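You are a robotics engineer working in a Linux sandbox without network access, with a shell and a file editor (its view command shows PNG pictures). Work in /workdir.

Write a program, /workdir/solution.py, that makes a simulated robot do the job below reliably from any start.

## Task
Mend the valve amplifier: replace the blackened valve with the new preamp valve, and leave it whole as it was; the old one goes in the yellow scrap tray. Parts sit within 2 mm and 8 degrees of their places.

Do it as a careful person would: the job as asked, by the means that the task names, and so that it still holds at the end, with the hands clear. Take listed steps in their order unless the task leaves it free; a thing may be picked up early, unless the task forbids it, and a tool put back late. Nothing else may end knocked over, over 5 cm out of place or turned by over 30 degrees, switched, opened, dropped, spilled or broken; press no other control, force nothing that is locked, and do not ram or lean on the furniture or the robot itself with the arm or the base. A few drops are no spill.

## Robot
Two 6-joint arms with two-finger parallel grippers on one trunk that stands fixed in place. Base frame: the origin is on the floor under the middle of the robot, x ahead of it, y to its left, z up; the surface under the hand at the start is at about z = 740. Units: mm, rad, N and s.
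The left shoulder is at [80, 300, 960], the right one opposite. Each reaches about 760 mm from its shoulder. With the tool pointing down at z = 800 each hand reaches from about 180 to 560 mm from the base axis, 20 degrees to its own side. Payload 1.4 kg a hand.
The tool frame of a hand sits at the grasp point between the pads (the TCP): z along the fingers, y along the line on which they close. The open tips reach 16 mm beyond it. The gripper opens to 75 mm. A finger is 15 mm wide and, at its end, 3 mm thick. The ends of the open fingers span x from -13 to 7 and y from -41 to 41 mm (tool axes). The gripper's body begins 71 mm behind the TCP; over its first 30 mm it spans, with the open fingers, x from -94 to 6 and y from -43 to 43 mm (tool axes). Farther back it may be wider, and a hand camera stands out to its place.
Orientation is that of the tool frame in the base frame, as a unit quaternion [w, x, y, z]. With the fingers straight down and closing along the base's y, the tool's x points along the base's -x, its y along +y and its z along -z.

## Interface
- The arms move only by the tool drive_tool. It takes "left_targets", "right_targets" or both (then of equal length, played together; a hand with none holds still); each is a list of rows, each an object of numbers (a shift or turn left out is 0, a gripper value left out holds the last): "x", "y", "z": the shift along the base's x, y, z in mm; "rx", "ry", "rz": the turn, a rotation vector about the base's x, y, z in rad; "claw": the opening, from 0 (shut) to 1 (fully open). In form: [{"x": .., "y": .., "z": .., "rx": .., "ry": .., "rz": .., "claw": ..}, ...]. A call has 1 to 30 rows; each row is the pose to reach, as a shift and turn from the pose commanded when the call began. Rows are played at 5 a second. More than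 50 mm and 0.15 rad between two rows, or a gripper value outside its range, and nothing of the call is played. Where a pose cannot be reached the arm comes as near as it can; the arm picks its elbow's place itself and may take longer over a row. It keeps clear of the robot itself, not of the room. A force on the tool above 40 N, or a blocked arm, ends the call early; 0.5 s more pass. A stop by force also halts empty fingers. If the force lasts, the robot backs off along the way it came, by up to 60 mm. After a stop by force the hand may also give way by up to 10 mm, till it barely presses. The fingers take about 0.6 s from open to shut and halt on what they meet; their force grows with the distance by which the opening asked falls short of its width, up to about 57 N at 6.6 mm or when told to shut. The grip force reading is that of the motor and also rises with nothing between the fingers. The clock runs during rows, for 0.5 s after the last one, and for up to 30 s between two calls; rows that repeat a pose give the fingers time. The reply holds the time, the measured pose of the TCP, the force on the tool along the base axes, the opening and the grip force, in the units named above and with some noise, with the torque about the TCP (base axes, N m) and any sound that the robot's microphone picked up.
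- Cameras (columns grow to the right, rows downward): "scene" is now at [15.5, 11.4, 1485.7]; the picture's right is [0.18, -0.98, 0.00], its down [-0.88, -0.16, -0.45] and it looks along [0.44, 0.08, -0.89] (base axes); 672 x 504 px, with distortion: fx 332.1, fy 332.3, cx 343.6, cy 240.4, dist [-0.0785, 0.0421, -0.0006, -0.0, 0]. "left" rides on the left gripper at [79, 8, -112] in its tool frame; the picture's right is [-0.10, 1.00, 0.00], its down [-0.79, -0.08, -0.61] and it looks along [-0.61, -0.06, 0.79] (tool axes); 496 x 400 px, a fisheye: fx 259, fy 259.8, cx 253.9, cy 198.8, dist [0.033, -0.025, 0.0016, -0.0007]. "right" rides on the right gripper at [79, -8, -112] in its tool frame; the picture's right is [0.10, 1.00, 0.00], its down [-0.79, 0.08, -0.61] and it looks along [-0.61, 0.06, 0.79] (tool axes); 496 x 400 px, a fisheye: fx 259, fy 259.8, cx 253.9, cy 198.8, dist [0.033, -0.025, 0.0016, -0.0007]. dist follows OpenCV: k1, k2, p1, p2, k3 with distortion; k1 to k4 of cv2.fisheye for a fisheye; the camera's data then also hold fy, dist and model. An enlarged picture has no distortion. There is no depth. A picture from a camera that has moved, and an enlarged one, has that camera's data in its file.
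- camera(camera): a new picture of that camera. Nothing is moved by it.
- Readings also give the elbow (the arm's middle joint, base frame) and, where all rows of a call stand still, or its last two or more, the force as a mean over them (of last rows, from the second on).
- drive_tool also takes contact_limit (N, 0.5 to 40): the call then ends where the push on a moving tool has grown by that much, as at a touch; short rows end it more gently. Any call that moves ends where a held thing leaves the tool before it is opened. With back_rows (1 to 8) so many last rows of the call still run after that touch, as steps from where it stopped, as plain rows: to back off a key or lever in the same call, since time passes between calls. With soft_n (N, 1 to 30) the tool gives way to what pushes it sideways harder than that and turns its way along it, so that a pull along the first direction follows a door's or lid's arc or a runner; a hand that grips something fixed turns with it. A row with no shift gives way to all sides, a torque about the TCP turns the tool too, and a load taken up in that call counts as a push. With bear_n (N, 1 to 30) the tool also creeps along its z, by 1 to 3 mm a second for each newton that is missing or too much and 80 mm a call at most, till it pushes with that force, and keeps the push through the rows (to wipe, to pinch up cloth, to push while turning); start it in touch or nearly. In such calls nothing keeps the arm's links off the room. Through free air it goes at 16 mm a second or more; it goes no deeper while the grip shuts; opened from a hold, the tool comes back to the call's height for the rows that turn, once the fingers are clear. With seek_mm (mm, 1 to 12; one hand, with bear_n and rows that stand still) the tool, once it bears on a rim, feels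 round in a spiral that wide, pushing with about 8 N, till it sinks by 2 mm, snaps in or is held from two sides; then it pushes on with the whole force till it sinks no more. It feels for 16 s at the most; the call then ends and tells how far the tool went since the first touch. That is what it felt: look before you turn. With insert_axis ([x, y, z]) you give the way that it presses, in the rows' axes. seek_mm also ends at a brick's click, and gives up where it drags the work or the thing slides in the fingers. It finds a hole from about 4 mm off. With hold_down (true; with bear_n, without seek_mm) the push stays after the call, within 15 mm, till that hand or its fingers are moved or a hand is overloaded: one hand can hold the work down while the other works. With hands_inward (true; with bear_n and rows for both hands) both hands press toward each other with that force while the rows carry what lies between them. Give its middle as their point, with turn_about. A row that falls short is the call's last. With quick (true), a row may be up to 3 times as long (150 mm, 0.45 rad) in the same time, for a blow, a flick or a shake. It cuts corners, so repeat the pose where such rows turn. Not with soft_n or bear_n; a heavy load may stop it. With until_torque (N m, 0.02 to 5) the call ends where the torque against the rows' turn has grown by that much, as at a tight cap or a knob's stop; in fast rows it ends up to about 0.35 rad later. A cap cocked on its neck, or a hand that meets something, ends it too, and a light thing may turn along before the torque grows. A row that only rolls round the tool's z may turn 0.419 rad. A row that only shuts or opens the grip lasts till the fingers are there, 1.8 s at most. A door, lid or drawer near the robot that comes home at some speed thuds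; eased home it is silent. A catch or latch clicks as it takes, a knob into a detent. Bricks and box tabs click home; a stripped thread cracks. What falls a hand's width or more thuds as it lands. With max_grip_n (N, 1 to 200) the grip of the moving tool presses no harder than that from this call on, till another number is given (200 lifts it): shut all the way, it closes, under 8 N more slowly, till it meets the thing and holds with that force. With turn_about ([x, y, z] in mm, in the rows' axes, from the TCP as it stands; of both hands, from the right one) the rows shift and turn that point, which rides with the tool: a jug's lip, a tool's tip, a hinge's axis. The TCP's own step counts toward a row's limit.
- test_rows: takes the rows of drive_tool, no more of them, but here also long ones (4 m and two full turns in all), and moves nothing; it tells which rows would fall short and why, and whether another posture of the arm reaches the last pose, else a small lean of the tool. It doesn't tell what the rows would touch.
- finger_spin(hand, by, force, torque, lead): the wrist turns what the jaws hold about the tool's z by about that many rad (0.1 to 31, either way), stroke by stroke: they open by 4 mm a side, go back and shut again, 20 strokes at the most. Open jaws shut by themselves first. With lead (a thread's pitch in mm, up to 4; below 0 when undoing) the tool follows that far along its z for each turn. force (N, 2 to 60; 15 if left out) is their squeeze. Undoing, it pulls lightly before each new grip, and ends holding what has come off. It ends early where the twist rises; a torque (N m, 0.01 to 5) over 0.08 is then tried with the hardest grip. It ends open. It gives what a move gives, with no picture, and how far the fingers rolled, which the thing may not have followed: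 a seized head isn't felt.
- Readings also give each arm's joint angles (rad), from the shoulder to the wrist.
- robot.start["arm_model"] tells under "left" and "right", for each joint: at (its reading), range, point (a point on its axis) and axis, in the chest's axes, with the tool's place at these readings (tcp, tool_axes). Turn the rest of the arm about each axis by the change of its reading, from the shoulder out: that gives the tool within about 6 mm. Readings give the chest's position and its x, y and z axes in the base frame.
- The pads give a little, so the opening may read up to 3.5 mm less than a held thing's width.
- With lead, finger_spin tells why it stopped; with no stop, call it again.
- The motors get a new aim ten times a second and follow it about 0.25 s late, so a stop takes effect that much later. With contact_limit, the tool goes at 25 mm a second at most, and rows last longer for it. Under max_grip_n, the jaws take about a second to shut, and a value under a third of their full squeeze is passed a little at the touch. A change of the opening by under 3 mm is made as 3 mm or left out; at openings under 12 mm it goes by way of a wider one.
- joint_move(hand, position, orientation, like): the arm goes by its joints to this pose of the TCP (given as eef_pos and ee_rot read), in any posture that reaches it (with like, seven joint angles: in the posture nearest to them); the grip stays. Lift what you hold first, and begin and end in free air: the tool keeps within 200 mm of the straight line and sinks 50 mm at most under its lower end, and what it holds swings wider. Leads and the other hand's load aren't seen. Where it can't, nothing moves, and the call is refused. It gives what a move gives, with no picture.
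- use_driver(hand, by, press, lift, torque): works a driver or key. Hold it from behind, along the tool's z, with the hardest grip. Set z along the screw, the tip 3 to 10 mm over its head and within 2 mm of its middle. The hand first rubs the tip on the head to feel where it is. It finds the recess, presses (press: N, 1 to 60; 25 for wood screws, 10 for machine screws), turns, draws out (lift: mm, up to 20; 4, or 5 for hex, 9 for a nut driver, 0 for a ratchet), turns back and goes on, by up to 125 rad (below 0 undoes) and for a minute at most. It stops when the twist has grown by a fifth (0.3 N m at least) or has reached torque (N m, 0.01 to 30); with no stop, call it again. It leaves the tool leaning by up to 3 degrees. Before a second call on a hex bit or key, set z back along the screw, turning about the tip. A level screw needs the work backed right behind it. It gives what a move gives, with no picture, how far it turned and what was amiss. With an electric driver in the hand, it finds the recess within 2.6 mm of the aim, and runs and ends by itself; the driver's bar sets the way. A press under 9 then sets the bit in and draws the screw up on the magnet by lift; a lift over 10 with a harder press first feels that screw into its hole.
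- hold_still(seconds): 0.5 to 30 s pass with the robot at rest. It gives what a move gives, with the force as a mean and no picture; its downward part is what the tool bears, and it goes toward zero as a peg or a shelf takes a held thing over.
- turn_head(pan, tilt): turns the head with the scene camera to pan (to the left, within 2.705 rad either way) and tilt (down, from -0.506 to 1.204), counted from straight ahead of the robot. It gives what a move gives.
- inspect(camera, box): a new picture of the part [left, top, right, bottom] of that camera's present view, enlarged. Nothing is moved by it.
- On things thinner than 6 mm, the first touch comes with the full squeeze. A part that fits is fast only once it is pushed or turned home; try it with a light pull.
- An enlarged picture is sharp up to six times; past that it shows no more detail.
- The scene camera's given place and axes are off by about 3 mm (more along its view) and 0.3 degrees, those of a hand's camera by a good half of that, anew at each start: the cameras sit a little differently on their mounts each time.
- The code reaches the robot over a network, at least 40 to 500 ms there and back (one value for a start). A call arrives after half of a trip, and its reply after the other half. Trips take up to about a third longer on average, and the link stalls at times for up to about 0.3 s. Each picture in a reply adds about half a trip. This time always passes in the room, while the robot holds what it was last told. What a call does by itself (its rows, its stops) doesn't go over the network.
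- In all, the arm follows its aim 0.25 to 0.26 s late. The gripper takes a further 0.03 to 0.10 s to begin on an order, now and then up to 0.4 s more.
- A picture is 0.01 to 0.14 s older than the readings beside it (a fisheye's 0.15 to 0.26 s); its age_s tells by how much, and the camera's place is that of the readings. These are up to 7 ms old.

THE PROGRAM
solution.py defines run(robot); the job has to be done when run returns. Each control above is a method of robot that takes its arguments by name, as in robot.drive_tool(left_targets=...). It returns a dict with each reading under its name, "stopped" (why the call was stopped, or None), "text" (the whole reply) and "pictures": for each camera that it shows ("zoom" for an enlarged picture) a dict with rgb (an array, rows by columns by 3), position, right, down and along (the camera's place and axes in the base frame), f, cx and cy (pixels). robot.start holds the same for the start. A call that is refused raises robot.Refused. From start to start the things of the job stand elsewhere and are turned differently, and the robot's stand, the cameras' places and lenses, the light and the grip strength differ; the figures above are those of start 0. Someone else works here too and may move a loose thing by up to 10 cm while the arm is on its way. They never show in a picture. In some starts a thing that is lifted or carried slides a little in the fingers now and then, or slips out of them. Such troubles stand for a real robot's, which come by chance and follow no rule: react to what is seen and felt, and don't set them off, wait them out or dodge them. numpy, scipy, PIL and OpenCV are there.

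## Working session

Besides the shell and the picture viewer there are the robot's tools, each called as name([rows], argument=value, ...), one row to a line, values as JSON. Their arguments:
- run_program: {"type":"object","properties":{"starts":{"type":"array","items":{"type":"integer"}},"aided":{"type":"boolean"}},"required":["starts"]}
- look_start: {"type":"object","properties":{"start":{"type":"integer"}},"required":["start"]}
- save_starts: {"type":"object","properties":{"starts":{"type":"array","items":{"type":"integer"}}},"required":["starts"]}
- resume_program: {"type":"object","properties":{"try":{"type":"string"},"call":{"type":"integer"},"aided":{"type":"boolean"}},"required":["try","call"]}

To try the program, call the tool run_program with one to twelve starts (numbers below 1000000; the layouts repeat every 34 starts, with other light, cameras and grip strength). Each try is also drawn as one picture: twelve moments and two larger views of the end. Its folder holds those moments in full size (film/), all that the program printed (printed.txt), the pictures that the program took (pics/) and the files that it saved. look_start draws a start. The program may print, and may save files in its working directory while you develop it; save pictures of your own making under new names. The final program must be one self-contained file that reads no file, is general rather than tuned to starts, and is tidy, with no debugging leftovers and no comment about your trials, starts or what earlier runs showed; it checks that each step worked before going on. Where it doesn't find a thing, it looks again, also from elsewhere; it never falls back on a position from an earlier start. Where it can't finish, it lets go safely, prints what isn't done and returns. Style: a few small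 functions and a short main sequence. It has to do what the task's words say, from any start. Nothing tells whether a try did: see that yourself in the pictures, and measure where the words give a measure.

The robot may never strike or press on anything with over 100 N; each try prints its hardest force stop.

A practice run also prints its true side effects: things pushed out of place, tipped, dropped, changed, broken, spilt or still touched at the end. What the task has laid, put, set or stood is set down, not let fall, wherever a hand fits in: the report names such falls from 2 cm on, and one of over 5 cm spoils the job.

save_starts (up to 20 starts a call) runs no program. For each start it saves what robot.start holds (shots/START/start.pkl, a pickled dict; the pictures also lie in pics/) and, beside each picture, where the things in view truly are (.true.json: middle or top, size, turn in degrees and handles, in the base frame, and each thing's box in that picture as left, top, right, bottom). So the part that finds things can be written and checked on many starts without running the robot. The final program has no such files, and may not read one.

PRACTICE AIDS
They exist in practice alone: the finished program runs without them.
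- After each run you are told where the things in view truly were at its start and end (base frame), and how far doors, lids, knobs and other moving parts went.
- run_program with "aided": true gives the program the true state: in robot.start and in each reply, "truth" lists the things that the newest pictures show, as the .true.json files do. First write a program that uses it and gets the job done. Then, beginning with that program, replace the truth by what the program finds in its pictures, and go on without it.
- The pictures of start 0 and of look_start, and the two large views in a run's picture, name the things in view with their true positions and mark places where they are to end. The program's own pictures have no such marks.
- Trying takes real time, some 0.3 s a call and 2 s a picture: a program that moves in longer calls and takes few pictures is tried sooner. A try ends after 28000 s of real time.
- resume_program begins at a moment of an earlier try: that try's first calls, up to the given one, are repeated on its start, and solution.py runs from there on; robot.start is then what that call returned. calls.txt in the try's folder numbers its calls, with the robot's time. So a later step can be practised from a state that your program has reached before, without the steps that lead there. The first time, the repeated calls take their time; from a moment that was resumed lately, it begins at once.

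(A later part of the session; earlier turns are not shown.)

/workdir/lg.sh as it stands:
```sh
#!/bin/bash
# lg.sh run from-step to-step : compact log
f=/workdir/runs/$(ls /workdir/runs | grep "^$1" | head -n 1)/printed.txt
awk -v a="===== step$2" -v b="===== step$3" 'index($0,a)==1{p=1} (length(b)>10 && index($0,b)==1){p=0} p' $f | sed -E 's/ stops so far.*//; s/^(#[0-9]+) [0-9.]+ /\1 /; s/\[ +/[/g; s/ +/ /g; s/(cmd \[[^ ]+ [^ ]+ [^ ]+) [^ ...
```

```bash
cd /workdir && cat dev/p2_vis.py && cat dev/p4_arm.py
```

```text
# ---------------------------------------------------------------- pictures and model fitting

class View:
    """A picture, colour-balanced on the green mat, with its camera model."""

    def __init__(self, picture, gain=None):
        rgb = picture["rgb"].astype(np.float32)
        if gain is None:
            r, g, b = rgb.reshape(-1, 3).T
            mat = (g > 1.08 * r) & (g > b) & (g > 45)
            gain = COLOUR["mat"] / np.median(rgb.reshape(-1, 3)[mat], axis=0) if mat.sum() > 500 else np.ones(3)
        self.gain, self.rgb = gain, (rgb * gain).astype(np.float32)
        self.size = np.array(rgb.shape[1::-1])
        self.eye = np.array(picture["position"], float)
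        self.axes = Rotation.from_matrix(np.transpose([picture[k] for k in ("right", "down", "along")])).as_matrix()
        self.f = np.array([picture["f"], picture.get("fy", picture["f"])])
        self.centre = np.array([picture["cx"], picture["cy"]])
        self.dist = np.array(picture.get("dist", np.zeros(5)), float)
        self.fisheye = picture.get("model") == "fisheye"

    def shift_by(self, T):
        self.eye, self.axes = apply(T, self.eye), T[:3, :3] @ self.axes

    def project(self, points):
        x, y, z = np.moveaxis((np.asarray(points, float) - self.eye) @ self.axes, -1, 0)
        k = self.dist
        if self.fisheye:
            r = np.hypot(x, y) + 1e-9
            angle = np.arctan2(r, z)
            scale = angle * np.polyval([*k[::-1], 1], angle ** 2) / r
            return np.stack([x * scale, y * scale], -1) * self.f + self.centre
        x, y = x / np.maximum(z, 1), y / np.maximum(z, 1)
        r = x * x + y * y
        scale = np.polyval([k[4], k[1], k[0], 1], r) + 2 * k[2] * y + 2 * k[3] * x
        return np.stack([x * scale + k[3] * r, y * scale + k[2] * r], -1) * self.f + self.centre

    def inside(self, pixels, margin=3):
        return ((pixels > margin) & (pixels < self.size - 1 - margin)).all(-1)

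    def colours(self, pixels):
        return np.stack([map_coordinates(self.rgb[..., c], [pixels[..., 1], pixels[..., 0]], order=1, mode="nearest")
                         for c in range(3)], -1)


class Solid(namedtuple("Solid", "frame half colour circular rounding traced")):
    """A box or cylinder of a model. One that is not traced only hides or backs the others."""

    def distance(self, eye, rays, shrink):
        """How far along each ray the solid begins (inf for a miss)."""
        eye, rays = apply(inv(self.frame), eye), rays @ self.frame[:3, :3]
        half = np.maximum(self.half - shrink, 0.01)
        with np.errstate(all="ignore"):
            a, b = (-half - eye) / rays, (half - eye) / rays
            near, far = np.minimum(a, b).max(-1), np.maximum(a, b).min(-1)
            if self.circular:
                flat = (rays[:, :2] ** 2).sum(-1)
                mid = -rays[:, :2] @ eye[:2] / flat
                chord = np.sqrt(mid ** 2 - (eye[:2] @ eye[:2] - half[0] ** 2) / flat)
                near, far = np.maximum(near, mid - chord), np.minimum(far, mid + chord)
            return np.where((near <= far) & (near > 0), near, np.inf)

    def outline(self, eye, spacing):
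        """Points of the outline as seen from the eye, with the directions along it and out of it."""
        half, turn = np.maximum(self.half - self.rounding, 0.01), self.frame[:3, :3]

        def line(middle, axis, reach):
            count = int(2 * reach / spacing)
            return middle + np.outer((np.arange(count) - (count - 1) / 2) * spacing, axis), np.tile(axis, (count, 1))

        if self.circular:
            angles = np.linspace(0, 2 * np.pi, max(16, int(2 * np.pi * self.half[0] / spacing)), endpoint=False)
            radial = np.stack([np.cos(angles), np.sin(angles), 0 * angles], -1)
            lines = [(half[0] * radial + end * half[2] * Z, np.cross(Z, radial)) for end in (-1, 1)]
            toward = apply(inv(self.frame), eye) * (1, 1, 0)
            angle = np.arccos(half[0] / max(half[0], np.linalg.norm(toward)))
            lines += [line(apply(pose(turn=side * angle * Z), unit(toward) * half[0]), Z, half[2]) for side in (-1, 1)]
        else:
            lines = [line((a * u + b * v) * half, w, w @ half - 1)
                     for u, v, w in ((X, Y, Z), (Y, Z, X), (Z, X, Y)) for a in (-1, 1) for b in (-1, 1)]
        spokes, along = (np.vstack(part) @ turn.T for part in zip(*lines))
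        points = spokes + self.frame[:3, 3]
        out = unit(np.cross(along, points - eye))
        out *= np.sign((out * spokes).sum(-1))[:, None]
        keep = np.isinf(self.distance(eye, unit(points + 0.005 * out - eye), self.rounding))
        return (points + self.rounding * out)[keep], along[keep], out[keep]


def box(xs, ys, zs, colour, rounding=0.0, traced=True, circular=False):
    spans = np.array([xs, ys, zs], float)
    return Solid(pose(spans.mean(1)), np.ptp(spans, axis=1) / 2, COLOUR[colour], circular, rounding, traced)


def cylinder(x, y, radius, zs, colour, **options):
    return box((x - radius, x + radius), (y - radius, y + radius), zs, colour, circular=True, **options)


def placed(model, T, **changes):
    return [solid._replace(frame=T @ solid.frame, **changes) for solid in model]


Edges = namedtuple("Edges", "points pixels normals inner outer")
Fit = namedtuple("Fit", "pose share count")


def visible_edges(view, model, T, around, spacing):
    """The model's outline points that lie in view, with the colours expected on their two sides."""
    eye, model = apply(inv(T), view.eye), model + placed(around, inv(T), traced=False)
    traced = [i for i, solid in enumerate(model) if solid.traced]
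    outlines = [model[i].outline(eye, spacing) for i in traced]
    owner = np.repeat(traced, [len(o[0]) for o in outlines])
    points, along, out = (np.vstack(part) for part in zip(*outlines))
    depth = np.linalg.norm(points - eye, axis=1)
    margin = out * depth[:, None] * 1.5 / view.f[0]
    inside, outside = (np.array([solid.distance(eye, unit(points + side * margin - eye), 0.3 * solid.rounding)
                                 for solid in model]) for side in (-1, 1))
    inside[owner, np.arange(len(owner))] = outside[owner, np.arange(len(owner))] = np.inf
    palette = np.array([solid.colour for solid in model])
    inner = palette[owner]
    outer = np.where(np.isinf(outside.min(0))[:, None], COLOUR["mat"], palette[outside.argmin(0)])
    points, along, out = apply(T, points), along @ T[:3, :3].T, out @ T[:3, :3].T
    pixels = view.project(points)
    normals = unit(view.project(points + 0.1 * along) - pixels)[:, ::-1] * (1, -1)
    normals *= np.sign(((view.project(points + 0.1 * out) - pixels) * normals).sum(1))[:, None]
    keep = np.minimum(inside.min(0), outside.min(0)) > depth * (1 - 5 / view.f[0])
    keep &= (np.abs(inner - outer).max(1) > 12) & view.inside(pixels) & ((points - view.eye) @ view.axes[:, 2] > 10)
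    return Edges(*(part[keep] for part in (points, pixels, normals, inner, outer)))


def edge_strength(view, edges, offsets, span):
    """How much the picture looks like each edge's colour step, at these offsets along its normal (1 = fully)."""
    inner, outer = edges.inner, edges.outer
    shading = 0.1 * (inner[:, :, None] * inner[:, None] + outer[:, :, None] * outer[:, None]) + 150 * np.eye(3)
    channel = np.linalg.solve(shading, (outer - inner)[..., None])[..., 0]
    channel /= (channel * (outer - inner)).sum(1, keepdims=True)
    pixels = edges.pixels[:, None] + edges.normals[:, None] * offsets[:, None]
    tangent = edges.normals[:, None, ::-1] * (1, -1)
    rgb = np.mean([view.colours(pixels + k * tangent) for k in (-1, 0, 1)], 0)
    per_pixel = 1 / (offsets[1] - offsets[0])
    slope = gaussian_filter1d((rgb * channel[:, None]).sum(-1), per_pixel, order=1) * per_pixel
    expected = (inner + outer).mean(1, keepdims=True) / 2
    light = (gaussian_filter1d(rgb.mean(-1), span * per_pixel) + 20) / (expected + 20)
    return 4 * slope / np.maximum(light, 0.3) * view.inside(pixels, 1)


def search(strength, slopes, tries=1200):
    """The step (in units of the spread) that lays most of the outline on edges; slopes are pixels per unit."""
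    random, reach = np.random.default_rng(0), strength.shape[1] // 2
    mean, root = np.zeros(slopes.shape[1]), np.eye(slopes.shape[1])
    for _ in range(9):
        blur = max(0.6, 0.2 * np.median(np.linalg.norm(slopes @ root, axis=1)))
        score = gaussian_filter1d(maximum_filter1d(np.clip(strength - 0.1, 0, 0.5), 2 * int(blur) + 1), blur)
        steps = mean + random.standard_normal((tries, len(mean))) @ root.T
        columns = np.clip(np.rint(steps @ slopes.T + reach).astype(int), 0, 2 * reach)
        total = score[np.arange(len(score)), columns].mean(1) - 0.002 * (steps ** 2).sum(1)
        leaders = steps[np.argsort(-total)[:tries // 20]]
        mean = leaders.mean(0)
        root = np.linalg.cholesky(np.atleast_2d(np.cov(leaders.T)) + 0.1 * root @ root.T)
    return mean


def nearest_edges(view, edges, reach):
    """Offset in pixels of the edge next to each outline point, and a weight for it."""
    offsets = np.arange(-reach - 3, reach + 3.1, 0.5)
    strength = edge_strength(view, edges, offsets, 20)
    peak = (strength * np.exp(-0.5 * (offsets / reach) ** 2))[:, 3:-3].argmax(1) + 3
    rows = np.arange(len(peak))
    for _ in range(2):
        peak += np.argmax([strength[rows, peak + k] for k in (-1, 0, 1)], 0) - 1
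    a, b, c = (strength[rows, peak + k] for k in (-1, 0, 1))
    found = offsets[peak] + 0.25 * (c - a) / np.maximum(2 * b - a - c, 1e-6)
    return found, np.clip((b - 0.12) / 0.3, 0, 1) * (b >= np.maximum(a, c))


def fit(view, model, guess, spread, around=(), pivot=None, spacing=4.0):
    """Pose of the model in the picture, among the solids around it.

    Spread: how far the guess may be off, in mm and degrees about the pivot. The share of the outline that
    lies on edges is given for the direction in which it is least.
    """
    pivot = guess[:3, 3] if pivot is None else pivot
    basis = np.diag(spread) * [1, 1, 1, DEG, DEG, DEG]
    basis = basis[basis.any(1)]
    step = np.zeros(len(basis))
    for reach in (0, 5, 3, 2):
        T = moved(guess, step @ basis, pivot)
        edges = visible_edges(view, model, T, around, spacing)
        if len(edges.points) < 12:
            return Fit(guess, 0.0, 0)
        nudges = [moved(guess, (step + 0.01 * e) @ basis, pivot) @ inv(T) for e in np.eye(len(basis))]
        slopes = np.transpose([((view.project(apply(N, edges.points)) - edges.pixels) * edges.normals).sum(1) / 0.01
                               for N in nudges])
        if not reach:
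            wide = int(np.clip(2.5 * np.percentile(np.linalg.norm(slopes, axis=1), 80), 8, 120))
            step = search(edge_strength(view, edges, np.arange(-wide, wide + 1.0), 3), slopes)
            continue
        found, trust = nearest_edges(view, edges, reach)
        change = np.zeros(len(basis))
        for scale in np.geomspace(reach, 0.2 * reach + 0.3, 6):
            weight = trust / (1 + ((found - slopes @ change) / scale) ** 2) ** 2
            weighted = slopes.T * weight
            change = np.linalg.solve(weighted @ slopes + np.eye(len(basis)), weighted @ found - step)
        step = step + change
    tolerance = max(1.2, 0.4 * view.f[0] / np.linalg.norm(T[:3, 3] - view.eye))
    agrees = (trust > 0.2) & (np.abs(found - slopes @ change) < tolerance)
    held, whole = (normals.T @ normals for normals in (edges.normals[agrees], edges.normals))
    share = np.linalg.eigvals(np.linalg.solve(whole + np.eye(2), held)).real.min()
    return Fit(moved(guess, step @ basis, pivot), share, agrees.sum())


def likeness(view, colour):
    """Picture of how nearly each pixel has this colour, whatever the shade."""
    def features(rgb):
        r, g, b = np.moveaxis(np.log(rgb + 12), -1, 0)
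        return np.stack([(r - g) / 0.13, (g - b) / 0.15, (r + g + b) / 1.6], -1)

    def odds(rgb):
        return 1 / (1 + ((seen - features(rgb)) ** 2).sum(-1)) ** 2

    seen = features(cv2.GaussianBlur(view.rgb, (0, 0), 0.7))
    return odds(colour) / sum(odds(c) for c in COLOUR.values())


def best(fits):
    return max(fits, key=lambda found: found.share * found.count, default=Fit(None, 0.0, 0))


def find(view, model, middle, reach, turns, spread=(5, 5, 2, 0, 0, 5), around=(), spacing=4.0, rest=np.eye(4)):
    """The best fit of the model, resting that way within reach (mm) of the middle, at any of these turns."""
    grid = np.mgrid[-reach:reach + 1:5, -reach:reach + 1:5, 0:1].reshape(3, -1).T
    maps = {colour: likeness(view, np.array(colour))
            for colour in {tuple(solid.colour) for solid in model} | {tuple(COLOUR["mat"])}}
    fits = []
    for turn in turns:
        T = middle @ spin(Z, turn) @ rest
        score = np.zeros(len(grid))
        for point, _, normal, inner, outer in zip(*visible_edges(view, model, T, (), 2 * spacing)):
            at, width = view.project(point + grid), max(1.5, 3 * view.f[0] / np.linalg.norm(point - view.eye))
            score += np.sqrt(np.prod([map_coordinates(maps[tuple(colour)], (at + side * normal).T[::-1], order=0)
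                                      for colour, side in ((inner, -width), (outer, width))], 0))
        step = grid[score.argmax()]
        fits.append(fit(view, model, pose(step) @ T, spread, around, middle[:3, 3] + step, spacing))
    return best(fits)


# ---------------------------------------------------------------- the arms

class Trouble(Exception):
    """Something did not work."""


class Arm:
    """One arm. Its readings are off by some mm and degrees; `error` is that offset, as last seen by its camera."""
    MOST_DOUBT = np.array([7, 7, 7, 3, 3, 3.0])
    CLEARANCE = 950

    def __init__(self, robot, side, places):
        self.robot, self.side, self.places = robot, side, places
        self.sign = 1 if side == "left" else -1
        self.error, self.doubt = np.zeros(6), self.MOST_DOUBT
        self.gain = View(robot.start["pictures"][side]).gain
        self.part = self.held = self.wide = None
        self.snapped = self.dropped = False
        self.note(robot.start)

    def note(self, reply):
        turn = Rotation.from_quat(np.roll(reply[self.side + "_ee_rot"], -1)).as_rotvec()
        self.read = pose(reply[self.side + "_eef_pos"], turn)
        self.push, self.width = reply[self.side + "_force"][2], reply[self.side + "_grip_width"]
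        self.snapped |= "snap" in reply["text"]

    @property
    def tool(self):
        return moved(self.read, self.error)

    @property
    def load(self):
        """Pose of the held part."""
        return self.tool @ self.held

    def outward(self, T):
        """Level way from the arm's base to a pose."""
        return (T[:3, 3] - (60, 300 * self.sign, 0)) * (1, 1, 0)

    def within_reach(self, target):
        """The tool pose, leaned outward if it is too far out for a steeper hand."""
        out = self.outward(target)
        needed = (np.linalg.norm(out) - 465 + 0.28 * (target[2, 3] - 767)) / 4.5 * DEG
        more = max(0, needed - np.arcsin(target[:3, 2] @ unit(out)))
        return moved(target, np.r_[0, 0, 0, more * np.cross(unit(out), Z)])

    def drive(self, step, count=1, rest=1, opening=None, **options):
        """Shift and turn the commanded pose by this step in so many rows, then stand still for some more."""
        shares = np.minimum(np.arange(1, count + rest + 1) / count, 1)
        rows = [dict(zip(("x", "y", "z", "rx", "ry", "rz"), map(float, share * step))) for share in shares]
        if opening is not None:
            rows = [dict(row, claw=min(1.0, opening / 75)) for row in rows]
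        reply = self.robot.drive_tool(**{self.side + "_targets": rows}, **options)
        self.note(reply)
        if self.part:
            self.places[self.part] = self.load
            if self.width < 0.6 * self.part.width:
                name, self.part, self.dropped = self.part.name, None, True
                raise Trouble(f"the {name} slipped out of the {self.side} hand")
        if reply["stopped"]:
            raise Trouble(f"the {self.side} arm was stopped: {reply['stopped']}")

    def move(self, target, pace=25, opening=None):
        """Straight to the target, by about `pace` mm a row."""
        step = gap(self.read, moved(self.within_reach(target), -self.error))
        length, angle = np.linalg.norm(step[:3]), np.linalg.norm(step[3:])
        self.doubt = np.minimum(self.doubt + (length / 500 + angle / 2) * self.MOST_DOUBT, self.MOST_DOUBT)
        self.drive(step, int(np.clip(np.ceil(max(length / pace, angle / 0.09)), 1, 28)), opening=opening)

    def settle(self, target, within, pace=10):
        """Move, then work off what friction and sag leave of the way."""
        for tries in range(7):
            miss = gap(self.tool, self.within_reach(target))
            length = np.linalg.norm(miss[:3])
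            if length < within and np.linalg.norm(miss[3:]) < within * DEG:
                break
            if tries > 1 and length > 12 or tries and self.push > 20:
                raise Trouble(f"the {self.side} hand does not get where it should")
            self.move(target, pace)

    def raised(self, tool):
        """The tool pose, raised to where the hand and its load clear everything on the table."""
        if not self.part:
            return shift(z=max(0, self.CLEARANCE - tool[2, 3])) @ tool
        body = placed(self.part.model, tool @ self.held)[0]
        return shift(z=max(0, self.part.clearance - body.frame[2, 3] + np.abs(body.frame[2, :3]) @ body.half)) @ tool

    def rise(self):
        if apart(self.tool, self.raised(self.tool)) > 6:
            self.move(self.raised(self.tool), 12)

    def travel(self, target, opening=None):
        """Up, across, and down to the target."""
        self.rise()
        self.move(self.raised(target), opening=opening)
        if apart(target, self.raised(target)) > 1:
            self.settle(self.raised(target), 8)
            self.move(target, 15)

    def park(self):
        """Out of the head camera's way."""
        target = shift(270, 420 * self.sign) @ grip(self.CLEARANCE + 50, 0, 22)
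        if apart(self.tool, target) > 25:
            self.travel(target)

    def set_opening(self, opening, **options):
        self.drive(np.zeros(6), 3, opening=opening, **options)

    def look(self, at=None, size=0):
        """A picture of the hand camera, placed by the known error; enlarged about a point if one is given."""
        if at is None:
            view = self.wide = View(self.robot.camera(camera=self.side)["pictures"][self.side], self.gain)
        else:
            view = enlarged(self.robot, self.side, self.wide, at, size)
        view.shift_by(self.tool @ inv(self.read))
        return view

    def hand(self):
        return placed(gripper(self.width), self.tool)

    def anchor(self, view, model, known):
        """Learn the error from a thing whose true pose is known; a large change needs much of it in view."""
        around = self.hand() + (placed(self.part.model, self.load) if self.part else [])
        for spread, least in ((self.doubt, 70), (1.5 * self.MOST_DOUBT, 140), (2.2 * self.MOST_DOUBT, 140)):
            found = fit(view, model, known, spread, around, self.tool[:3, 3])
            if found.count >= least and found.share >= 0.48:
                break
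        else:
            return False
        view.shift_by(known @ inv(found.pose))
        self.error = gap(self.read, known @ inv(found.pose) @ self.tool)
        self.doubt = 0.3 * self.MOST_DOUBT
        return True


def enlarged(robot, camera, wide, at, size):
    """A new, enlarged picture of the region of this size (mm) about a point; `wide` is the camera's whole view."""
    half = min(0.5, 0.5 * size * wide.f[0] / np.linalg.norm(at - wide.eye) / wide.size[0]) * wide.size
    middle = np.clip(wide.project(at), half, wide.size - half)
    reply = robot.inspect(camera=camera, box=[int(v) for v in (*(middle - half), *(middle + half))])
    return View(reply["pictures"]["zoom"], wide.gain)
```

```bash
cd /workdir && ls; ls tries 2>/dev/null | tail -30; cat resume.sh; cat dev/pz_debug.py; cat dev/py_drop.py
```

```text
build.sh
dev
dev_007
dev_016
dev_022
lg.sh
pics
resume.sh
runs
shots
sm.sh
solution.py
start0
summ.py
#!/bin/bash
# resume.sh run-prefix call [extra parts]
cd /workdir; read n c s <<< "$(grep -E "^[0-9] $2 " runs/$(ls runs | grep "^$1" | head -n 1)/states.txt | tail -n 1)"
echo "RESUME = ($n, $c, '$s')" > dev/t_tmp.py; shift; shift; ./build.sh pz_debug.py t_tmp.py $@; echo step $n call $c


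# ---- development logging
import pickle, sys, time, copy, base64, zlib
np.set_printoptions(precision=1, suppress=True, linewidth=200)
STD = ("t:", "left_", "right_", "chest", "head pan", "left joints allow", "right joints allow")
NCALL = [0]; LAST = {}
def s6(g): return np.r_[g[:3], g[3:] / DEG]
def p6(T): return np.r_[T[:3, 3], Rotation.from_matrix(T[:3, :3]).as_rotvec() / DEG]
def callers(depth):
    f = sys._getframe(depth); names = []
    while f and f.f_code.co_name not in ("run", "complete"):
        names.append(f.f_code.co_name); f = f.f_back
    return names
def where():
    return "<".join([n for n in callers(3) if n not in ("<genexpr>", "<lambda>", "drive2", "_survey")][:5])
_drive = Arm.drive
def drive(self, step, count=1, rest=1, opening=None, **o):
    before = self.read
    try: _drive(self, step, count, rest, opening, **o)
    finally:
        r = LAST["reply"]
        extra = [l for l in r["text"].split("\n") if not l.startswith(STD + ("stops so far",))]
        print(f"#{NCALL[0]} {r['t']} {self.side[0]} {where()} tool", self.tool[:3, 3], "cmd", s6(step), "short", s6(step - gap(before, self.read)), "F", np.array(r[self.side + "_force"]), "w", self.width, r[self.side + "_grip_force"], *extra, *(["STOPPED", r["stopped"]] if r["stopped"] else []))
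Arm.drive = drive
_fit, _best, _find = fit, best, find
NF = [0]; ARGS = {}
def log_fit(r, w):
    if id(r) not in ARGS: return
    _, view, model, guess, spread, around, pivot, spacing = ARGS[id(r)]
    NF[0] += 1
    print(f"   fit{NF[0]} {w} pose", p6(r.pose), "d", s6(gap(guess, r.pose)), f"share {r.share:.2f} n {r.count}")
    if not hasattr(view, "tag"):
        view.tag = NF[0]
        cv2.imwrite(f"view{view.tag}.png", np.clip(view.rgb[..., ::-1] * 0.75, 0, 255).astype(np.uint8))
    d = {k: v for k, v in view.__dict__.items() if k not in ("rgb",)}
    with open("fits.pkl", "ab") as f:
        pickle.dump((NF[0], w, d, [tuple(s) for s in model], guess, spread, pivot, [tuple(s) for s in around], spacing, tuple(r)), f)
def fit(view, model, guess, spread, around=(), pivot=None, spacing=4.0):
    r = _fit(view, model, guess, spread, around, pivot, spacing)
    ARGS[id(r)] = (r, view, model, guess, spread, around, pivot, spacing)
    while len(ARGS) > 600: ARGS.pop(next(iter(ARGS)))
    if callers(2)[0] not in ("<genexpr>", "find"): log_fit(r, where())
    return r
def best(fits):
    r = _best(fits); c = callers(2)
    if c[0] != "find" or c[2] != "<genexpr>": log_fit(r, "best<" + where())
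    return r
def find(*a, **k): return _find(*a, **k)
class Counting:
    def __init__(s, robot): s.r = robot; s.start = robot.start; s.Refused = robot.Refused
    def __getattr__(s, k):
        f = getattr(s.r, k)
        def g(**kw):
            NCALL[0] += 1
            r = LAST["reply"] = f(**kw)
            if "truth" in r and r.get("pictures"):
                now = {t['name']: f"{t['name'].replace('valve','').split()[0]} {[int(v) for v in t['centre']]} {t['yaw']+90:.0f} {t['tilt']}" for t in r["truth"] if "centre" in t}
                new = [v for n, v in now.items() if SEEN.get(n) != v]; SEEN.update(now)
                if new: print("      truth", "; ".join(new))
            if k != "drive_tool" and "heard" in r["text"]: print("      HEARD", [l for l in r["text"].split("\n") if "heard" in l])
            return r
        return g
SEEN = {}
def dump(bench):
    def enc(v):
        if isinstance(v, Part): return ("Part", v.name)
        if isinstance(v, View): return ("View", dict(v.__dict__, rgb=cv2.imencode(".jpg", np.clip(v.rgb * .75, 0, 255).astype(np.uint8))[1] if v is bench.before else None))
        if isinstance(v, set): return {enc(x) for x in v}
        if isinstance(v, dict): return {enc(k): enc(x) for k, x in v.items()}
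        return v
    return base64.b64encode(zlib.compress(pickle.dumps([enc({k: v for k, v in o.__dict__.items() if k not in ("robot", "left", "right")}) for o in (bench, bench.left, bench.right)]))).decode()
def undump(robot, text):
    def dec(v):
        if isinstance(v, tuple) and len(v) == 2 and isinstance(v[0], str):
            if v[0] == "Part": return next(p for p in globals().values() if isinstance(p, Part) and p.name == v[1])
            if v[0] == "View":
                w = View.__new__(View); w.__dict__.update(v[1]); w.__dict__.pop("tag", None)
                if w.rgb is not None: w.rgb = cv2.imdecode(w.rgb, 1).astype(np.float32) / .75
                return w
        if isinstance(v, set): return {dec(x) for x in v}
        if isinstance(v, dict): return {dec(k): dec(x) for k, x in v.items()}
        return v
    objs = [Bench.__new__(Bench), Arm.__new__(Arm), Arm.__new__(Arm)]
    for o, d in zip(objs, pickle.loads(zlib.decompress(base64.b64decode(text)))):
        o.__dict__.update(dec(d)); o.robot = robot
    objs[0].left, objs[0].right = objs[1:]
    objs[1].places = objs[2].places = objs[0].places
    return objs[0]
RESUME = None; STEP = [-1]
_complete, _survey = complete, survey
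def complete(bench, *a):
    STEP[0] += 1
    print("=====", f"step{STEP[0]}", "after call", NCALL[0], f"cpu {time.process_time():.0f}")
    return _complete(bench, *a)
def survey(bench):
    print(f"--- survey step{STEP[0]} after call {NCALL[0]}")
    with open("states.txt", "a") as o: o.write(f"{STEP[0]} {NCALL[0]} {dump(bench)}\n")
    _survey(bench)
_run = run
def run(robot):
    global JOB, Bench
    robot = Counting(robot)
    if RESUME:
        STEP[0], NCALL[0] = RESUME[0] - 1, RESUME[1]
        bench = undump(robot, RESUME[2]); Bench = lambda robot: bench
        JOB = JOB[RESUME[0]:]
        if "EXPERIMENT" in globals(): return EXPERIMENT(bench)
    _run(robot)
    print("t", LAST["reply"].get("t"), f"cpu {time.process_time():.0f}")
    print(' ' * 3000)
# ---- practice only: let a part fall on its way, to rehearse the recovery
DROP_CHOICES = [("shield can", 1), ("shield can", 2), ("blackened valve", 1), ("new valve", 1), ("new valve", 1)]
DROP = {}
_drive2 = Arm.drive
def drive2(self, step, count=1, rest=1, opening=None, **o):
    if not DROP:
        rng = np.random.default_rng(int(self.robot.start["pictures"]["scene"]["rgb"][::7, ::7].astype(int).sum()) + DROP_SEED)
        name, nth = DROP_CHOICES[rng.integers(len(DROP_CHOICES))]
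        span = {"shield can": 330, "blackened valve": 600, "new valve": 300, "cage": 430}[name]
        DROP.update(name=name, nth=nth, at=rng.uniform(40, span), way=0, was=False, done=False)
        print("DROP PLAN", DROP)
    mine = bool(self.part and self.part.name == DROP["name"])
    if mine and not DROP["was"]: DROP["nth"] -= 1; DROP["way"] = 0
    DROP["was"] = mine
    length = np.linalg.norm(step[:3])
    if mine and DROP["nth"] == 0 and not DROP["done"]:
        if DROP["way"] + length > DROP["at"]:
            DROP["done"] = True
            share = (DROP["at"] - DROP["way"]) / length
            _drive2(self, step * share, max(1, int(np.ceil(count * share))), 1)
            print("DROPPING", DROP["name"], "at", self.load[:3, 3])
            rows = [dict(claw=min(1, (self.width + 14) / 75))] * 4
            r = self.robot.drive_tool(**{self.side + "_targets": rows}); print([l for l in r["text"].split("\n") if "heard" in l])
            rows = [dict(claw=0.0, z=0.0)] * 3
            self.robot.drive_tool(**{self.side + "_targets": rows})
            return _drive2(self, step * 0, 1, 1)
        DROP["way"] += length
    return _drive2(self, step, count, rest, opening, **o)
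Arm.drive = drive2
DROP_SEED = 0
```

```bash
cd /workdir && ls runs | tail -15; ls runs/025_start109 runs/025_start109/film; ./lg.sh 025_start109 5 | cut -c1-230 | head -70
```

```text
024_start85
024_start86
024_start87
025_start106
025_start107
025_start108
025_start109
025_start110
025_start111
025_start112
025_start113
025_start114
025_start115
025_start116
025_start117
runs/025_start109:
calls.txt
film
film.png
fits.pkl
pics
printed.txt
solution.py
states.txt
view1.png
view10.png
view100.png
view101.png
view102.png
view104.png
view105.png
view108.png
view112.png
view113.png
view114.png
view116.png
view12.png
view120.png
view121.png
view122.png
view124.png
view128.png
view129.png
view13.png
view130.png
view131.png
view132.png
view133.png
view135.png
view137.png
view139.png
view14.png
view15.png
view16.png
view17.png
view2.png
view20.png
view25.png
view3.png
view30.png
view31.png
view32.png
view33.png
view34.png
view35.png
view36.png
view38.png
view4.png
view40.png
view41.png
view42.png
view44.png
view45.png
view47.png
view49.png
view5.png
view51.png
view52.png
view54.png
view55.png
view57.png
view58.png
view6.png
view60.png
view61.png
view62.png
view63.png
view65.png
view67.png
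view72.png
view75.png
view78.png
view79.png
view8.png
view80.png
view81.png
view85.png
view89.png
view90.png
view91.png
view92.png
view94.png
view98.png
view99.png

runs/025_start109/film:
00_0s.png
01_35s.png
02_73s.png
03_90s.png
04_130s.png
05_170s.png
06_219s.png
07_287s.png
08_367s.png
09_417s.png
10_446s.png
11_501s.png
===== step5 after call 238 cpu 30
--- survey step5 after call 238
 fit79 survey<survey [427.8 76.4 802.9 0. 0. 0.1] d [0. 0. -0. 0. 0. 0.] share 0.81 n 418
 fit80 best<look_for<locate [298.2 -99.2 741.6 -0.4 -0.1 -0.1] d [11.4 2.4 0.7 -0.4 -0.2 -10.2] share 0.69 n 226
#243 l move<travel<fetch [298.2 -98. 950.2] cmd [28.2 -522. -52.2] short [-0.3 -0.4 -0.2] F [-2.8 2.9 -1.3] w 61.0 0.1
#244 l move<travel<fetch [297.5 -97.9 916.7] cmd [-0.3 -0.4 -34.5] short [0.4 -0.5 -1.] F [0. 0.4 2.4] w 61.0 0.1
 fit81 anchor<see<fetch [429.4 77.4 803.7 0.3 -0.2 -0.2] d [1.5 1. 0.7 0.3 -0.2 -0.3] share 0.01 n 9
 fit82 anchor<see<fetch [430.7 77.7 804.3 0.5 -0.5 -0.5] d [2.9 1.3 1.3 0.5 -0.5 -0.6] share 0.01 n 9
 fit83 anchor<see<fetch [432. 78. 804.9 0.7 -0.7 -0.8] d [4.2 1.6 1.9 0.7 -0.7 -0.9] share 0.01 n 9
 fit84 see<fetch [296.6 -95.6 740.8 0.4 1.9 -0.4] d [-1.6 3.6 -0.8 0.8 2.1 -0.3] share 0.81 n 157
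#246 l move<settle<fetch [302.8 -99.3 914.9] cmd [3. 1.6 -1.9] short [-2.3 3. -0.1] F [-3.5 3.4 0. ] w 61.0 0.1
#247 l move<settle<fetch [300.7 -96.9 914.4] cmd [-2.3 3. -0.1] short [-0.2 0.6 0.4] F [-1.7 1.2 -0.3] w 61.0 0.0
#248 l move<settle<fetch [297.5 -93.6 879.3] cmd [-0.2 0.6 -34.6] short [3. -2.7 0.5] F [0.4 -0.1 1.8] w 61.0 0.1
 fit85 anchor<see<fetch [426.5 81.5 805.3 0.2 -0.6 1. ] d [-1.3 5.2 2.4 0.2 -0.6 0.9] share 0.87 n 29
 fit86 anchor<see<fetch [425.7 82.3 805.3 -0.1 -0.8 1.2] d [-2.2 6. 2.4 -0.1 -0.8 1.1] share 0.86 n 28
 fit87 anchor<see<fetch [423.8 85.5 808.8 0. -0.6 1. ] d [-4. 9.2 5.9 0. -0.6 0.9] share 0.86 n 28
 fit88 see<fetch [300. -94.5 740.4 0.4 -0.1 -0.1] d [3.4 1. -0.4 -0. -2.1 0.3] share 0.94 n 194
#250 l move<settle<fetch [298.8 -96.2 855.4] cmd [2.3 -1.6 -24.8] short [1. 1. -0.9] F [0.7 -0.4 1.7] w 61.0 0.1
#251 l move<settle<fetch [299.8 -95.7 854.2] cmd [1. 1. -0.9] short [-0. 0.5 0.3] F [0.3 0.8 1.5] w 61.0 0.1
#252 l set_opening<fetch [299.5 -95.7 853.9] cmd [0. 0. 0.] short [0.3 0. 0.3] F [0.9 -0.6 3.6] w 13.7 57.8
#253 l move<fetch [299.5 -94.6 856.3] cmd [0. 0. 8.] short [0. -1.1 5.6] F [-0.8 -0.4 -5.4] w 13.7 58.0
#254 l move<fetch [297.6 -90.7 865.6] cmd [0. -1.1 13.6] short [1.9 -5. 4.3] F [-0.2 -0.7 -7.1] w 13.7 57.3
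#255 l move<fetch [301.7 -94.7 882.4] cmd [1.9 -5. 18.3] short [-2.2 -1. 1.5] F [0.9 -2. -7.1] w 13.7 57.7
#256 l move<rise<carry<put_in_place [306.3 -102.8 993.3] cmd [0. 0. 136.5] short [-4.6 8.1 25.6] F [-0.4 -0.1 -2. ] w 0.0 40.2 heard: thud stopped in row 10 (left hand): the held thing left the tool; the commanded is now the measu
Setback: the cage slipped out of the left hand.
--- survey step5 after call 256
#257 l move<travel<park<survey<survey [271.5 420. 1000.3] cmd [-36.3 522.8 6.7] short [-1.5 0. -0.3] F [1.5 1.3 -0.6] w 0.0 40.4
 truth cage [223, -98, 776] -1 90
 fit89 best<find<find<survey<survey [428.7 77.8 803.9 0. 0. -0.1] d [-1.3 -22.2 1.9 0. 0. 17.9] share 0.82 n 379
 fit90 survey<survey [428.5 76.5 803.6 0. 0. 0.1] d [-0.2 -1.3 -0.3 0. 0. 0.1] share 0.82 n 427
 fit91 best<look_for<locate [227.6 -101.7 718. 1.1 0.4 -0.2] d [-5.4 -2.9 -23.6 1.1 0.5 -10.3] share 0.42 n 134
 fit92 best<look_for<locate [228.3 -102.3 720.5 -0.6 -0.3 -0.6] d [-10.8 -3.4 -21.2 -0.6 -0.3 -0.7] share 0.43 n 135
 fit93 best<locate [228.3 -102.3 720.5 -0.6 -0.3 -0.6] d [-10.8 -3.4 -21.2 -0.6 -0.3 -0.7] share 0.43 n 135
#263 l move<travel<fetch [226.5 -98.5 948.9] cmd [-43.7 -521.1 -50.3] short [1.3 -2.6 1.1] F [-1.4 3.4 -0.3] w 60.3 0.1
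#264 l move<travel<fetch [227.5 -101.7 902.4] cmd [1.3 -2.6 -47.4] short [0.3 0.6 -0.9] F [-0.8 0.4 2.6] w 60.3 0.1
 fit94 anchor<see<fetch [428.5 76.5 803.6 0. 0. 0.1] d [0. 0. 0. 0. 0. 0.] share 0.00 n 0
 fit95 anchor<see<fetch [428.5 76.5 803.6 0. 0. 0.1] d [0. 0. 0. 0. 0. 0.] share 0.00 n 0
 fit96 anchor<see<fetch [428.5 76.5 803.6 0. 0. 0.1] d [0. 0. 0. 0. 0. 0.] share 0.00 n 0
 fit97 see<fetch [245.6 -73.6 737.7 4.6 -1.8 1.3] d [17.4 28.7 17.2 5.2 -1.5 1.9] share 0.33 n 86
Setback: the cage is not to be seen where it was looked for.
--- survey step5 after call 265
#266 l move<rise<travel<park<survey [228.8 -104.9 948.8] cmd [0. 0. 47.6] short [-1.3 3.2 1.2] F [0. 1.1 -1.9] w 60.3 0.1
#267 l move<travel<park<survey<survey [268.2 418.8 1000.2] cmd [41.2 524.9 51.2] short [1.8 1.2 -0.2] F [-1.8 -2.3 -2.5] w 60.3 0.0
 fit98 best<find<find<survey<survey [427.8 77.3 803.1 0. 0. 0. ] d [-2.2 -17.7 1.1 0. 0. 12. ] share 0.78 n 377
 fit99 survey<survey [427.1 76.4 802.3 0. 0. 0.1] d [-0.7 -0.8 -0.8 0. 0. 0.1] share 0.82 n 422
 fit100 best<look_for<locate [227. -102.6 720.7 -0.7 -0.5 -0.6] d [-11. -3.7 -19.7 -0.7 -0.5 -0.7] share 0.42 n 132
 fit101 best<look_for<locate [476. 370.9 737.3 -6.7 2.3 -3.7] d [-7.2 -0.2 -3.1 -6.5 2.8 6.2] share 0.13 n 41
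 fit102 look_for<locate [425.9 78.4 799.8 -1. -0.4 -4.2] d [-1.2 2. -2.5 -1. -0.4 -4.3] share 0.17 n 46
 fit103 best<look_for<locate [384.4 90.8 801.9 0.5 -10. 0.4] d [3.3 3.3 -0.4 0.5 -10. 0.3] share 0.37 n 130
 fit104 best<look_for<locate [493.2 -217.8 742.9 -0.3 -10.3 -1.3] d [2.5 -7.5 2.6 -0.3 -10.3 -1.4] share 0.33 n 107
 fit105 look_for<locate [425.3 76.8 800.2 -1.3 -0.5 -5.3] d [-1.8 0.4 -2.1 -1.3 -0.6 -5.4] share 0.15 n 49
 fit106 best<look_for<locate [391.2 52.1 788.3 -1.5 -9.8 -0.4] d [7.6 7.7 -14. -1.4 -9.8 -0.5] share 0.56 n 170
 fit107 best<locate [391.2 52.1 788.3 -1.5 -9.8 -0.4] d [7.6 7.7 -14. -1.4 -9.8 -0.5] share 0.56 n 170
#276 l move<travel<fetch [370.3 60.9 973.6] cmd [103.6 -363.7 -25.6] short [1.5 -5.8 1.] F [-2.8 1.2 -1.6] w 60.3 0.1
#277 l move<settle<fetch [371.7 55.2 975. ] cmd [1.5 -5.8 1.] short [0.1 -0.1 -0.4] F [-3.8 1.6 -1.8] w 60.3 0.1
 fit108 anchor<see<fetch [427.8 75.1 797.1 -0.7 -0.3 -0.1] d [0.7 -1.3 -5.2 -0.7 -0.3 -0.2] share 0.73 n 55
 fit109 anchor<see<fetch [427.7 74.8 796.6 -0.9 -0.5 0. ] d [0.6 -1.6 -5.7 -0.9 -0.5 -0.1] share 0.74 n 55
 fit110 anchor<see<fetch [427.6 74.7 796.5 -0.9 -0.5 0. ] d [0.5 -1.7 -5.8 -0.9 -0.5 -0.1] share 0.74 n 56
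 fit111 see<fetch [398. 55.3 792.5 -0.7 -11.4 -2.7] d [6.8 3.1 4.2 0.9 -1.6 -2.2] share 0.00 n 22
Setback: the cage is not to be seen where it was looked for.
--- survey step5 after call 278
#279 l move<travel<park<survey<survey [274.4 416.3 1001.7] cmd [-101.7 364.8 25.] short [-4.4 3.7 -1.7] F [-2.2 -1.5 -2.5] w 60.3 0.0
 fit112 best<find<find<survey<survey [428.1 77.4 803.9 0. 0. 0.2] d [-1.9 7.4 1.9 0. 0. -5.8] share 0.79 n 372
 fit113 survey<survey [427.8 76.4 803. 0. 0. 0.1] d [-0.2 -1. -0.9 0. 0. -0.1] share 0.82 n 423
 fit114 best<look_for<locate [227.4 -102.4 720.7 -0.6 -0.3 -0.6] d [-10.7 -3.5 -20.3 -0.6 -0.3 -0.7] share 0.41 n 133
 fit115 best<locate [227.4 -102.4 720.7 -0.6 -0.3 -0.6] d [-10.7 -3.5 -20.3 -0.6 -0.3 -0.7] share 0.41 n 133
#284 l move<travel<fetch [224.7 -96.9 948.1] cmd [-47.5 -517.4 -51.7] short [2.2 -4.2 1.9] F [-0.4 2.2 -1. ] w 60.3 0.0
#285 l move<travel<fetch [227. -102.7 897. ] cmd [2.2 -4.2 -53.3] short [-0.1 1.6 -2.2] F [0.4 0.5 1.3] w 60.3 0.0
 fit116 anchor<see<fetch [427.8 76.4 803. 0. 0. 0.1] d [0. 0. 0. 0. 0. 0.] share 0.00 n 0
 fit117 anchor<see<fetch [427.8 76.4 803. 0. 0. 0.1] d [0. 0. 0. 0. 0. 0.] share 0.00 n 0
```

```bash
cd /workdir && grep -H "slipped" runs/*/printed.txt | sed 's/printed.txt//' ; grep -h -B3 "cage slipped" runs/*/printed.txt | cut -c1-220
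```

```text
runs/013_start2/:TROUBLE the cage slipped out of the left hand
runs/013_start6/:TROUBLE the cage slipped out of the left hand
runs/015_start12/:TROUBLE the cage slipped out of the left hand
runs/015_start19/:TROUBLE the cage slipped out of the left hand
runs/015_start2/:TROUBLE the shield can slipped out of the left hand
runs/016_start0/:TROUBLE the shield can slipped out of the left hand
runs/016_start1/:TROUBLE the blackened valve slipped out of the right hand
runs/016_start10/:TROUBLE the new valve slipped out of the left hand
runs/016_start11/:TROUBLE the new valve slipped out of the left hand
runs/016_start13/:TROUBLE the new valve slipped out of the left hand
runs/016_start14/:TROUBLE the new valve slipped out of the left hand
runs/016_start16/:TROUBLE the blackened valve slipped out of the right hand
runs/016_start4/:TROUBLE the shield can slipped out of the left hand
runs/016_start5/:TROUBLE the shield can slipped out of the left hand
runs/016_start7/:TROUBLE the shield can slipped out of the left hand
runs/016_start8/:TROUBLE the cage slipped out of the left hand
runs/017_start12/:Setback: the shield can slipped out of the left hand.
runs/021_start19/:Setback: the cage slipped out of the left hand.
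runs/023_start74/:Setback: the cage slipped out of the left hand.
runs/024_start81/:Setback: the cage slipped out of the left hand.
runs/025_start109/:Setback: the cage slipped out of the left hand.
runs/025_start116/:Setback: the cage slipped out of the left hand.
#22 35.3 l move<lift<take_off<cage_off tool [472.5  33.2 923.9] cmd [ 0.1 -0.6 12.1 -0.3 -0.   0.1] short [ 1.7 -1.8  2.9 -0.8 -0.7  0.2] F [ 0.5  0.5 -5.7] w 13.9 53.2
#23 37.2 l move<lift<take_off<cage_off tool [475.9  32.8 937.1] cmd [ 1.7 -1.8 16.9 -0.8 -0.7  0.2] short [-1.7 -1.4  3.7 -0.4  0.1 -0. ] F [-1.3  0.3 -5.9] w 13.9 52.8
#24 40.4 l move<lift<take_off<cage_off tool [ 476.6   28.6 1020. ] cmd [-1.7 -1.4 73.7 -0.4  0.1 -0. ] short [-2.4  2.8 -9.2  1.3  1.4  0.2] F [ 0.3 -0.1  0. ] w 0.0 40.2 stopped in row 9 (left hand): the held thing left
TROUBLE the cage slipped out of the left hand
--
#21 31.8 l move<lift<take_off<cage_off tool [ 378.4  -20.5 1017.9] cmd [ 0.3 -2.2 73.1 -0.6 -0.2 -0.2] short [-1.7  0.5  0.3 -0.1  0.6 -0.1] F [-0.6  0.6 -7.3] w 13.7 53.7
#22 34.6 l move<cage_off tool [ 238.4  -78.  1016.6] cmd [-136.2  -60.6    0.3   -0.1    0.6   -0.1] short [ 3.8 -3.1  1.6 -0.9 -0.9  0.7] F [ 3.  -4.3 -2.3] w 13.7 54.1
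#23 36.3 l move<set_down<cage_off tool [ 244.3 -135.8  973.8] cmd [   4.7 -113.1 -115.4   -0.9   -0.8    0.7] short [ -1.2 -55.3 -72.6   1.9   0.9   0.5] F [ 0.2  1.  -0.1] w 0.0 41.3 heard: thud stopped in row 6 (left h
TROUBLE the cage slipped out of the left hand
--
#25 37.1 l move<lift<take_off<cage_off tool [ 383.6   28.6 1018. ] cmd [-1.1 -0.1 69.9 -0.1  0.2 -0.1] short [-1.4 -0.1 -0.1  0.   0.4  0. ] F [-0.9 -0.3 -6.6] w 13.9 57.7
#26 40.0 l move<cage_off tool [ 243.9  -29.6 1017.1] cmd [-136.2  -60.6   -0.1    0.     0.4    0. ] short [ 3.5 -2.4  0.8 -1.2 -0.5  0.7] F [ 2.5 -2.1 -3.1] w 13.9 57.8
#27 43.3 l move<set_down<cage_off tool [ 250.2 -139.1  917.1] cmd [   3.9 -112.4 -116.2   -1.2   -0.5    0.7] short [ -2.4  -2.9 -16.2   2.4   1.2   0.5] F [0.  0.6 0.4] w 0.0 45.0 stopped in row 11 (left hand): the held
TROUBLE the cage slipped out of the left hand
--
===== cage_off after call 47
#48 74.2 l move<cage_off tool [ 289.8   28.1 1020.6] cmd [  8.9  87.5 104.   -6.7  -2.4  -0.5] short [-1.4 -1.5  0.3 -0.9  0.3 -1. ] F [-0.3 -1.7 -6.5] w 13.5 53.3
#49 76.0 l move<set_down<cage_off tool [288.6 -28.8 975.9] cmd [  -1.1 -111.5 -116.7   -0.9    0.2   -1.1] short [  0.1 -54.6 -72.    1.6   0.8   1. ] F [0.2 1.4 1.7] w 0.0 40.3 heard: thud stopped in row 6 (left hand): 
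TROUBLE the cage slipped out of the left hand
--
#23 36.6 l move<lift<take_off<cage_off tool [ 381.    31.7 1016.9] cmd [ 0.3 -1.5 71.8 -0.3 -0.7 -0.3] short [-0.7  0.3 -0.4 -0.1  0.1  0.1] F [-2.5  1.2 -5.3] w 13.3 57.0
#24 39.5 l move<cage_off tool [ 242.6  -24.7 1015. ] cmd [-135.7  -59.8   -0.4   -0.1    0.1    0.1] short [ 2.7 -3.4  1.5 -1.1 -0.2  0.9] F [ 2.8 -2.  -1.3] w 13.3 56.9
#25 41.5 l move<set_down<cage_off tool [247.4 -95.5 957.2] cmd [   2.8 -113.4 -115.5   -1.1   -0.2    0.9] short [ -2.  -42.6 -57.7   2.    0.8   0.7] F [-0.5  0.1  2. ] w 0.0 42.6 heard: thud stopped in row 7 (left hand
TROUBLE the cage slipped out of the left hand
--
#16 27.5 l move<fetch tool [423.6  87.2 926.1] cmd [ 0.  0.  8. -0.  0.  0.] short [-0.6 -0.5  4.8 -0.2  0.1 -0.1] F [-2.4 -0.7 -6.3] w 13.8 53.3
#17 29.2 l move<fetch tool [422.7  87.8 935.2] cmd [-0.6 -0.5 12.8 -0.2  0.1 -0.1] short [ 0.3 -1.1  3.7 -1.  -0.4 -0.3] F [ 0.2 -0.9 -6.1] w 13.8 52.3
#18 30.7 l move<fetch tool [426.4  84.9 955.3] cmd [ 0.3 -1.1 17.7 -1.  -0.4 -0.3] short [-3.4  1.8 -2.4  0.1  1.4 -0.1] F [ 0.6  0.  -2.7] w 0.0 39.7 stopped in row 5 (left hand): the held thing left the tool; the comma
Setback: the cage slipped out of the left hand.
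--
#42 69.8 l lower<set_down<put_aside tool [ 242.3 -200.3  901.2] cmd [-0.  -0.3 -3.   0.   0.1 -0.1] short [ 0.1  0.3  0.2  0.   0.1 -0.1] F [-1.2  1.  -2.4] w 13.4 53.7
#43 71.1 l lower<set_down<put_aside tool [ 242.9 -200.2  898. ] cmd [ 0.  -0.1 -3.   0.   0.1 -0.1] short [-0.6 -0.2  0.2  0.1 -0.2  0.1] F [ 0.9  0.7 -2. ] w 13.4 54.4
#44 72.5 l lower<set_down<put_aside tool [ 244.6 -208.2  901.4] cmd [-0.2 -0.1 -3.   0.1  0.   0. ] short [-1.9  7.9 -6.4  2.2  0.8  0.2] F [-0.7 -0.4  0. ] w 0.0 41.6 stopped in row 3 (left hand): the held thing left th
Setback: the cage slipped out of the left hand.
--
#246 340.8 l move<fetch tool [233.3 -92.7 869.5] cmd [-0.1 -1.8 12.9 -0.8 -0.  -0.2] short [ 0.9 -5.   5.  -1.3 -0.1 -0.4] F [-0.2 -1.3 -7.1] w 13.9 54.8
#247 342.6 l move<fetch tool [237.1 -98.  888. ] cmd [ 0.9 -5.  19.  -1.3 -0.1 -0.4] short [-2.9  0.3  0.5 -0.3  0.4 -0.4] F [ 0.  -0.9 -4.6] w 13.9 55.2
#248 344.0 l move<rise<carry<put_in_place tool [ 239.8 -105.2  933.9] cmd [  0.    0.  131.9   0.    0.    0. ] short [-2.7  7.2 86.   2.4  0.9  0.5] F [-1.   0.  -2.2] w 0.0 42.1 stopped in row 4 (left hand): the held t
Setback: the cage slipped out of the left hand.
--
#254 356.7 l move<fetch tool [297.6 -90.7 865.6] cmd [ 0.  -1.1 13.6 -0.3  0.1 -0.1] short [ 1.9 -5.   4.3 -1.9 -0.6 -0.3] F [-0.2 -0.7 -7.1] w 13.7 57.3
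#255 358.5 l move<fetch tool [301.7 -94.7 882.4] cmd [ 1.9 -5.  18.3 -1.9 -0.6 -0.3] short [-2.2 -1.   1.5 -0.3  0.3 -0.4] F [ 0.9 -2.  -7.1] w 13.7 57.7
#256 361.2 l move<rise<carry<put_in_place tool [ 306.3 -102.8  993.3] cmd [  0.    0.  136.5   0.    0.    0. ] short [-4.6  8.1 25.6  2.2  1.2  0.5] F [-0.4 -0.1 -2. ] w 0.0 40.2 heard: thud stopped in row 10 (left hand
Setback: the cage slipped out of the left hand.
--
#261 378.0 l move<fetch tool [ 303.2 -147.6  865.2] cmd [ 0.7  0.1 13.4 -0.3 -0.3  0. ] short [ 1.4 -4.   4.1 -1.2 -0.8 -0.2] F [-1.  -0.1 -6.5] w 13.7 58.3
#262 379.8 l move<fetch tool [ 304.5 -150.6  883.4] cmd [ 1.4 -4.  18.1 -1.2 -0.8 -0.2] short [ 0.1 -1.  -0.1 -0.2 -0.  -0.1] F [ 2.9 -4.9 -5.8] w 13.7 57.9
#263 381.7 l move<rise<carry<put_in_place tool [ 309.8 -157.6  958. ] cmd [  0.    0.  138.3  -0.    0.   -0. ] short [-5.3  7.  63.7  2.4  1.5  0.1] F [ 0.3  0.6 -2.2] w 0.0 44.2 stopped in row 6 (left hand): the held t
Setback: the cage slipped out of the left hand.
```

```bash
cd /workdir && python3 -c "
import cv2, numpy as np, glob
a=[cv2.imread('runs/025_start109/view%d.png'%n) for n in (91,80)]
print([x.shape for x in a])
a=[cv2.resize(x,(800,600)) for x in a]
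cv2.imwrite('pics/a.png', np.clip(np.hstack(a)*1.8,0,255).astype(np.uint8))"; cat dev/env.py; cat dev/t10.py | head -60; tail -5 runs/025_start109/calls.txt
```

```text
[(506, 672, 3), (506, 672, 3)]
for f in ('p1_geom','p2_vis','p3_models','tools','bundle'): exec(open(f'/workdir/dev/{f}.py').read())
def fits(run):
    out={}
    with open(f'/workdir/runs/{run}/fits.pkl','rb') as f:
        while True:
            try: n,w,d,model,guess,spread,pivot,around,spacing,r=pickle.load(f)
            except EOFError: return out
            v=View.__new__(View);v.__dict__.update(d)
            v.rgb=cv2.imread(f'/workdir/runs/{run}/view{v.tag}.png')[...,::-1].astype(np.float32)/.75
            out[n]=dict(where=w,view=v,model=[Solid(*s) for s in model],guess=guess,spread=spread,pivot=pivot,around=[] if isinstance(around,str) else [Solid(*s) for s in around],spacing=spacing,fit=Fit(*r))
import sys;sys.path.insert(0,'dev')
import kin
exec(open('/workdir/dev/env.py').read())
st=pickle.load(open('shots/0/start.pkl','rb'));L=kin.Kin(st,'left');R=kin.Kin(st,'right')
def ok(K,T):
    q0=K.at.copy();q0[0]=np.arctan2(T[1,3]-K.pt[0][1],T[0,3]-60)
    q,e=K.ik(T[:3,3],T[:3,:3],q0)
    return min((q-K.rng[:,0]).min(),(K.rng[:,1]-q).min())/DEG if e<.5 else -1
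if __name__=='__main__':
  print('straight down, margin deg: rows r, cols rel heading, at z=765 / 900')
  for r in (130,160,200,300,400,440,470,500,530):
    print(r,[ '%d/%d'%tuple(ok(L,shift(60+r,300)@grip(z,h,0)) for z in(765,900)) for h in(-110,-90,-45,0,45,90,110)])
  print('righting')
  for x in(260,290,320):
    for y in (270,420):
      rad=np.arctan2(y-300,x-60)/DEG
      for off in(-50,-65,-80):
        print(x,y,off,[ '%d/%d'%tuple(ok(L,shift(x,y)@grip(z,rad+off,l)) for z in(770,860)) for l in(-35,-10,20,45,55)],int(ok(L,shift(x,y)@grip(770,rad+off+180,0))))
  print('stand, lean 55')
  for x,y in((425,230),(425,400),(480,270),(530,230),(530,400)):
      rad=np.arctan2(y-300,x-60)/DEG
      print(x,y,[ '%d/%d'%tuple(ok(L,shift(x,y)@grip(z,rad+off,55)) for z in(800,880)) for off in(0,-30,-50,-65)])
306 488.5 s inspect
307 495.1 s drive_tool
308 496.0 s drive_tool
309 496.1 s camera
310 501.0 s drive_tool
```

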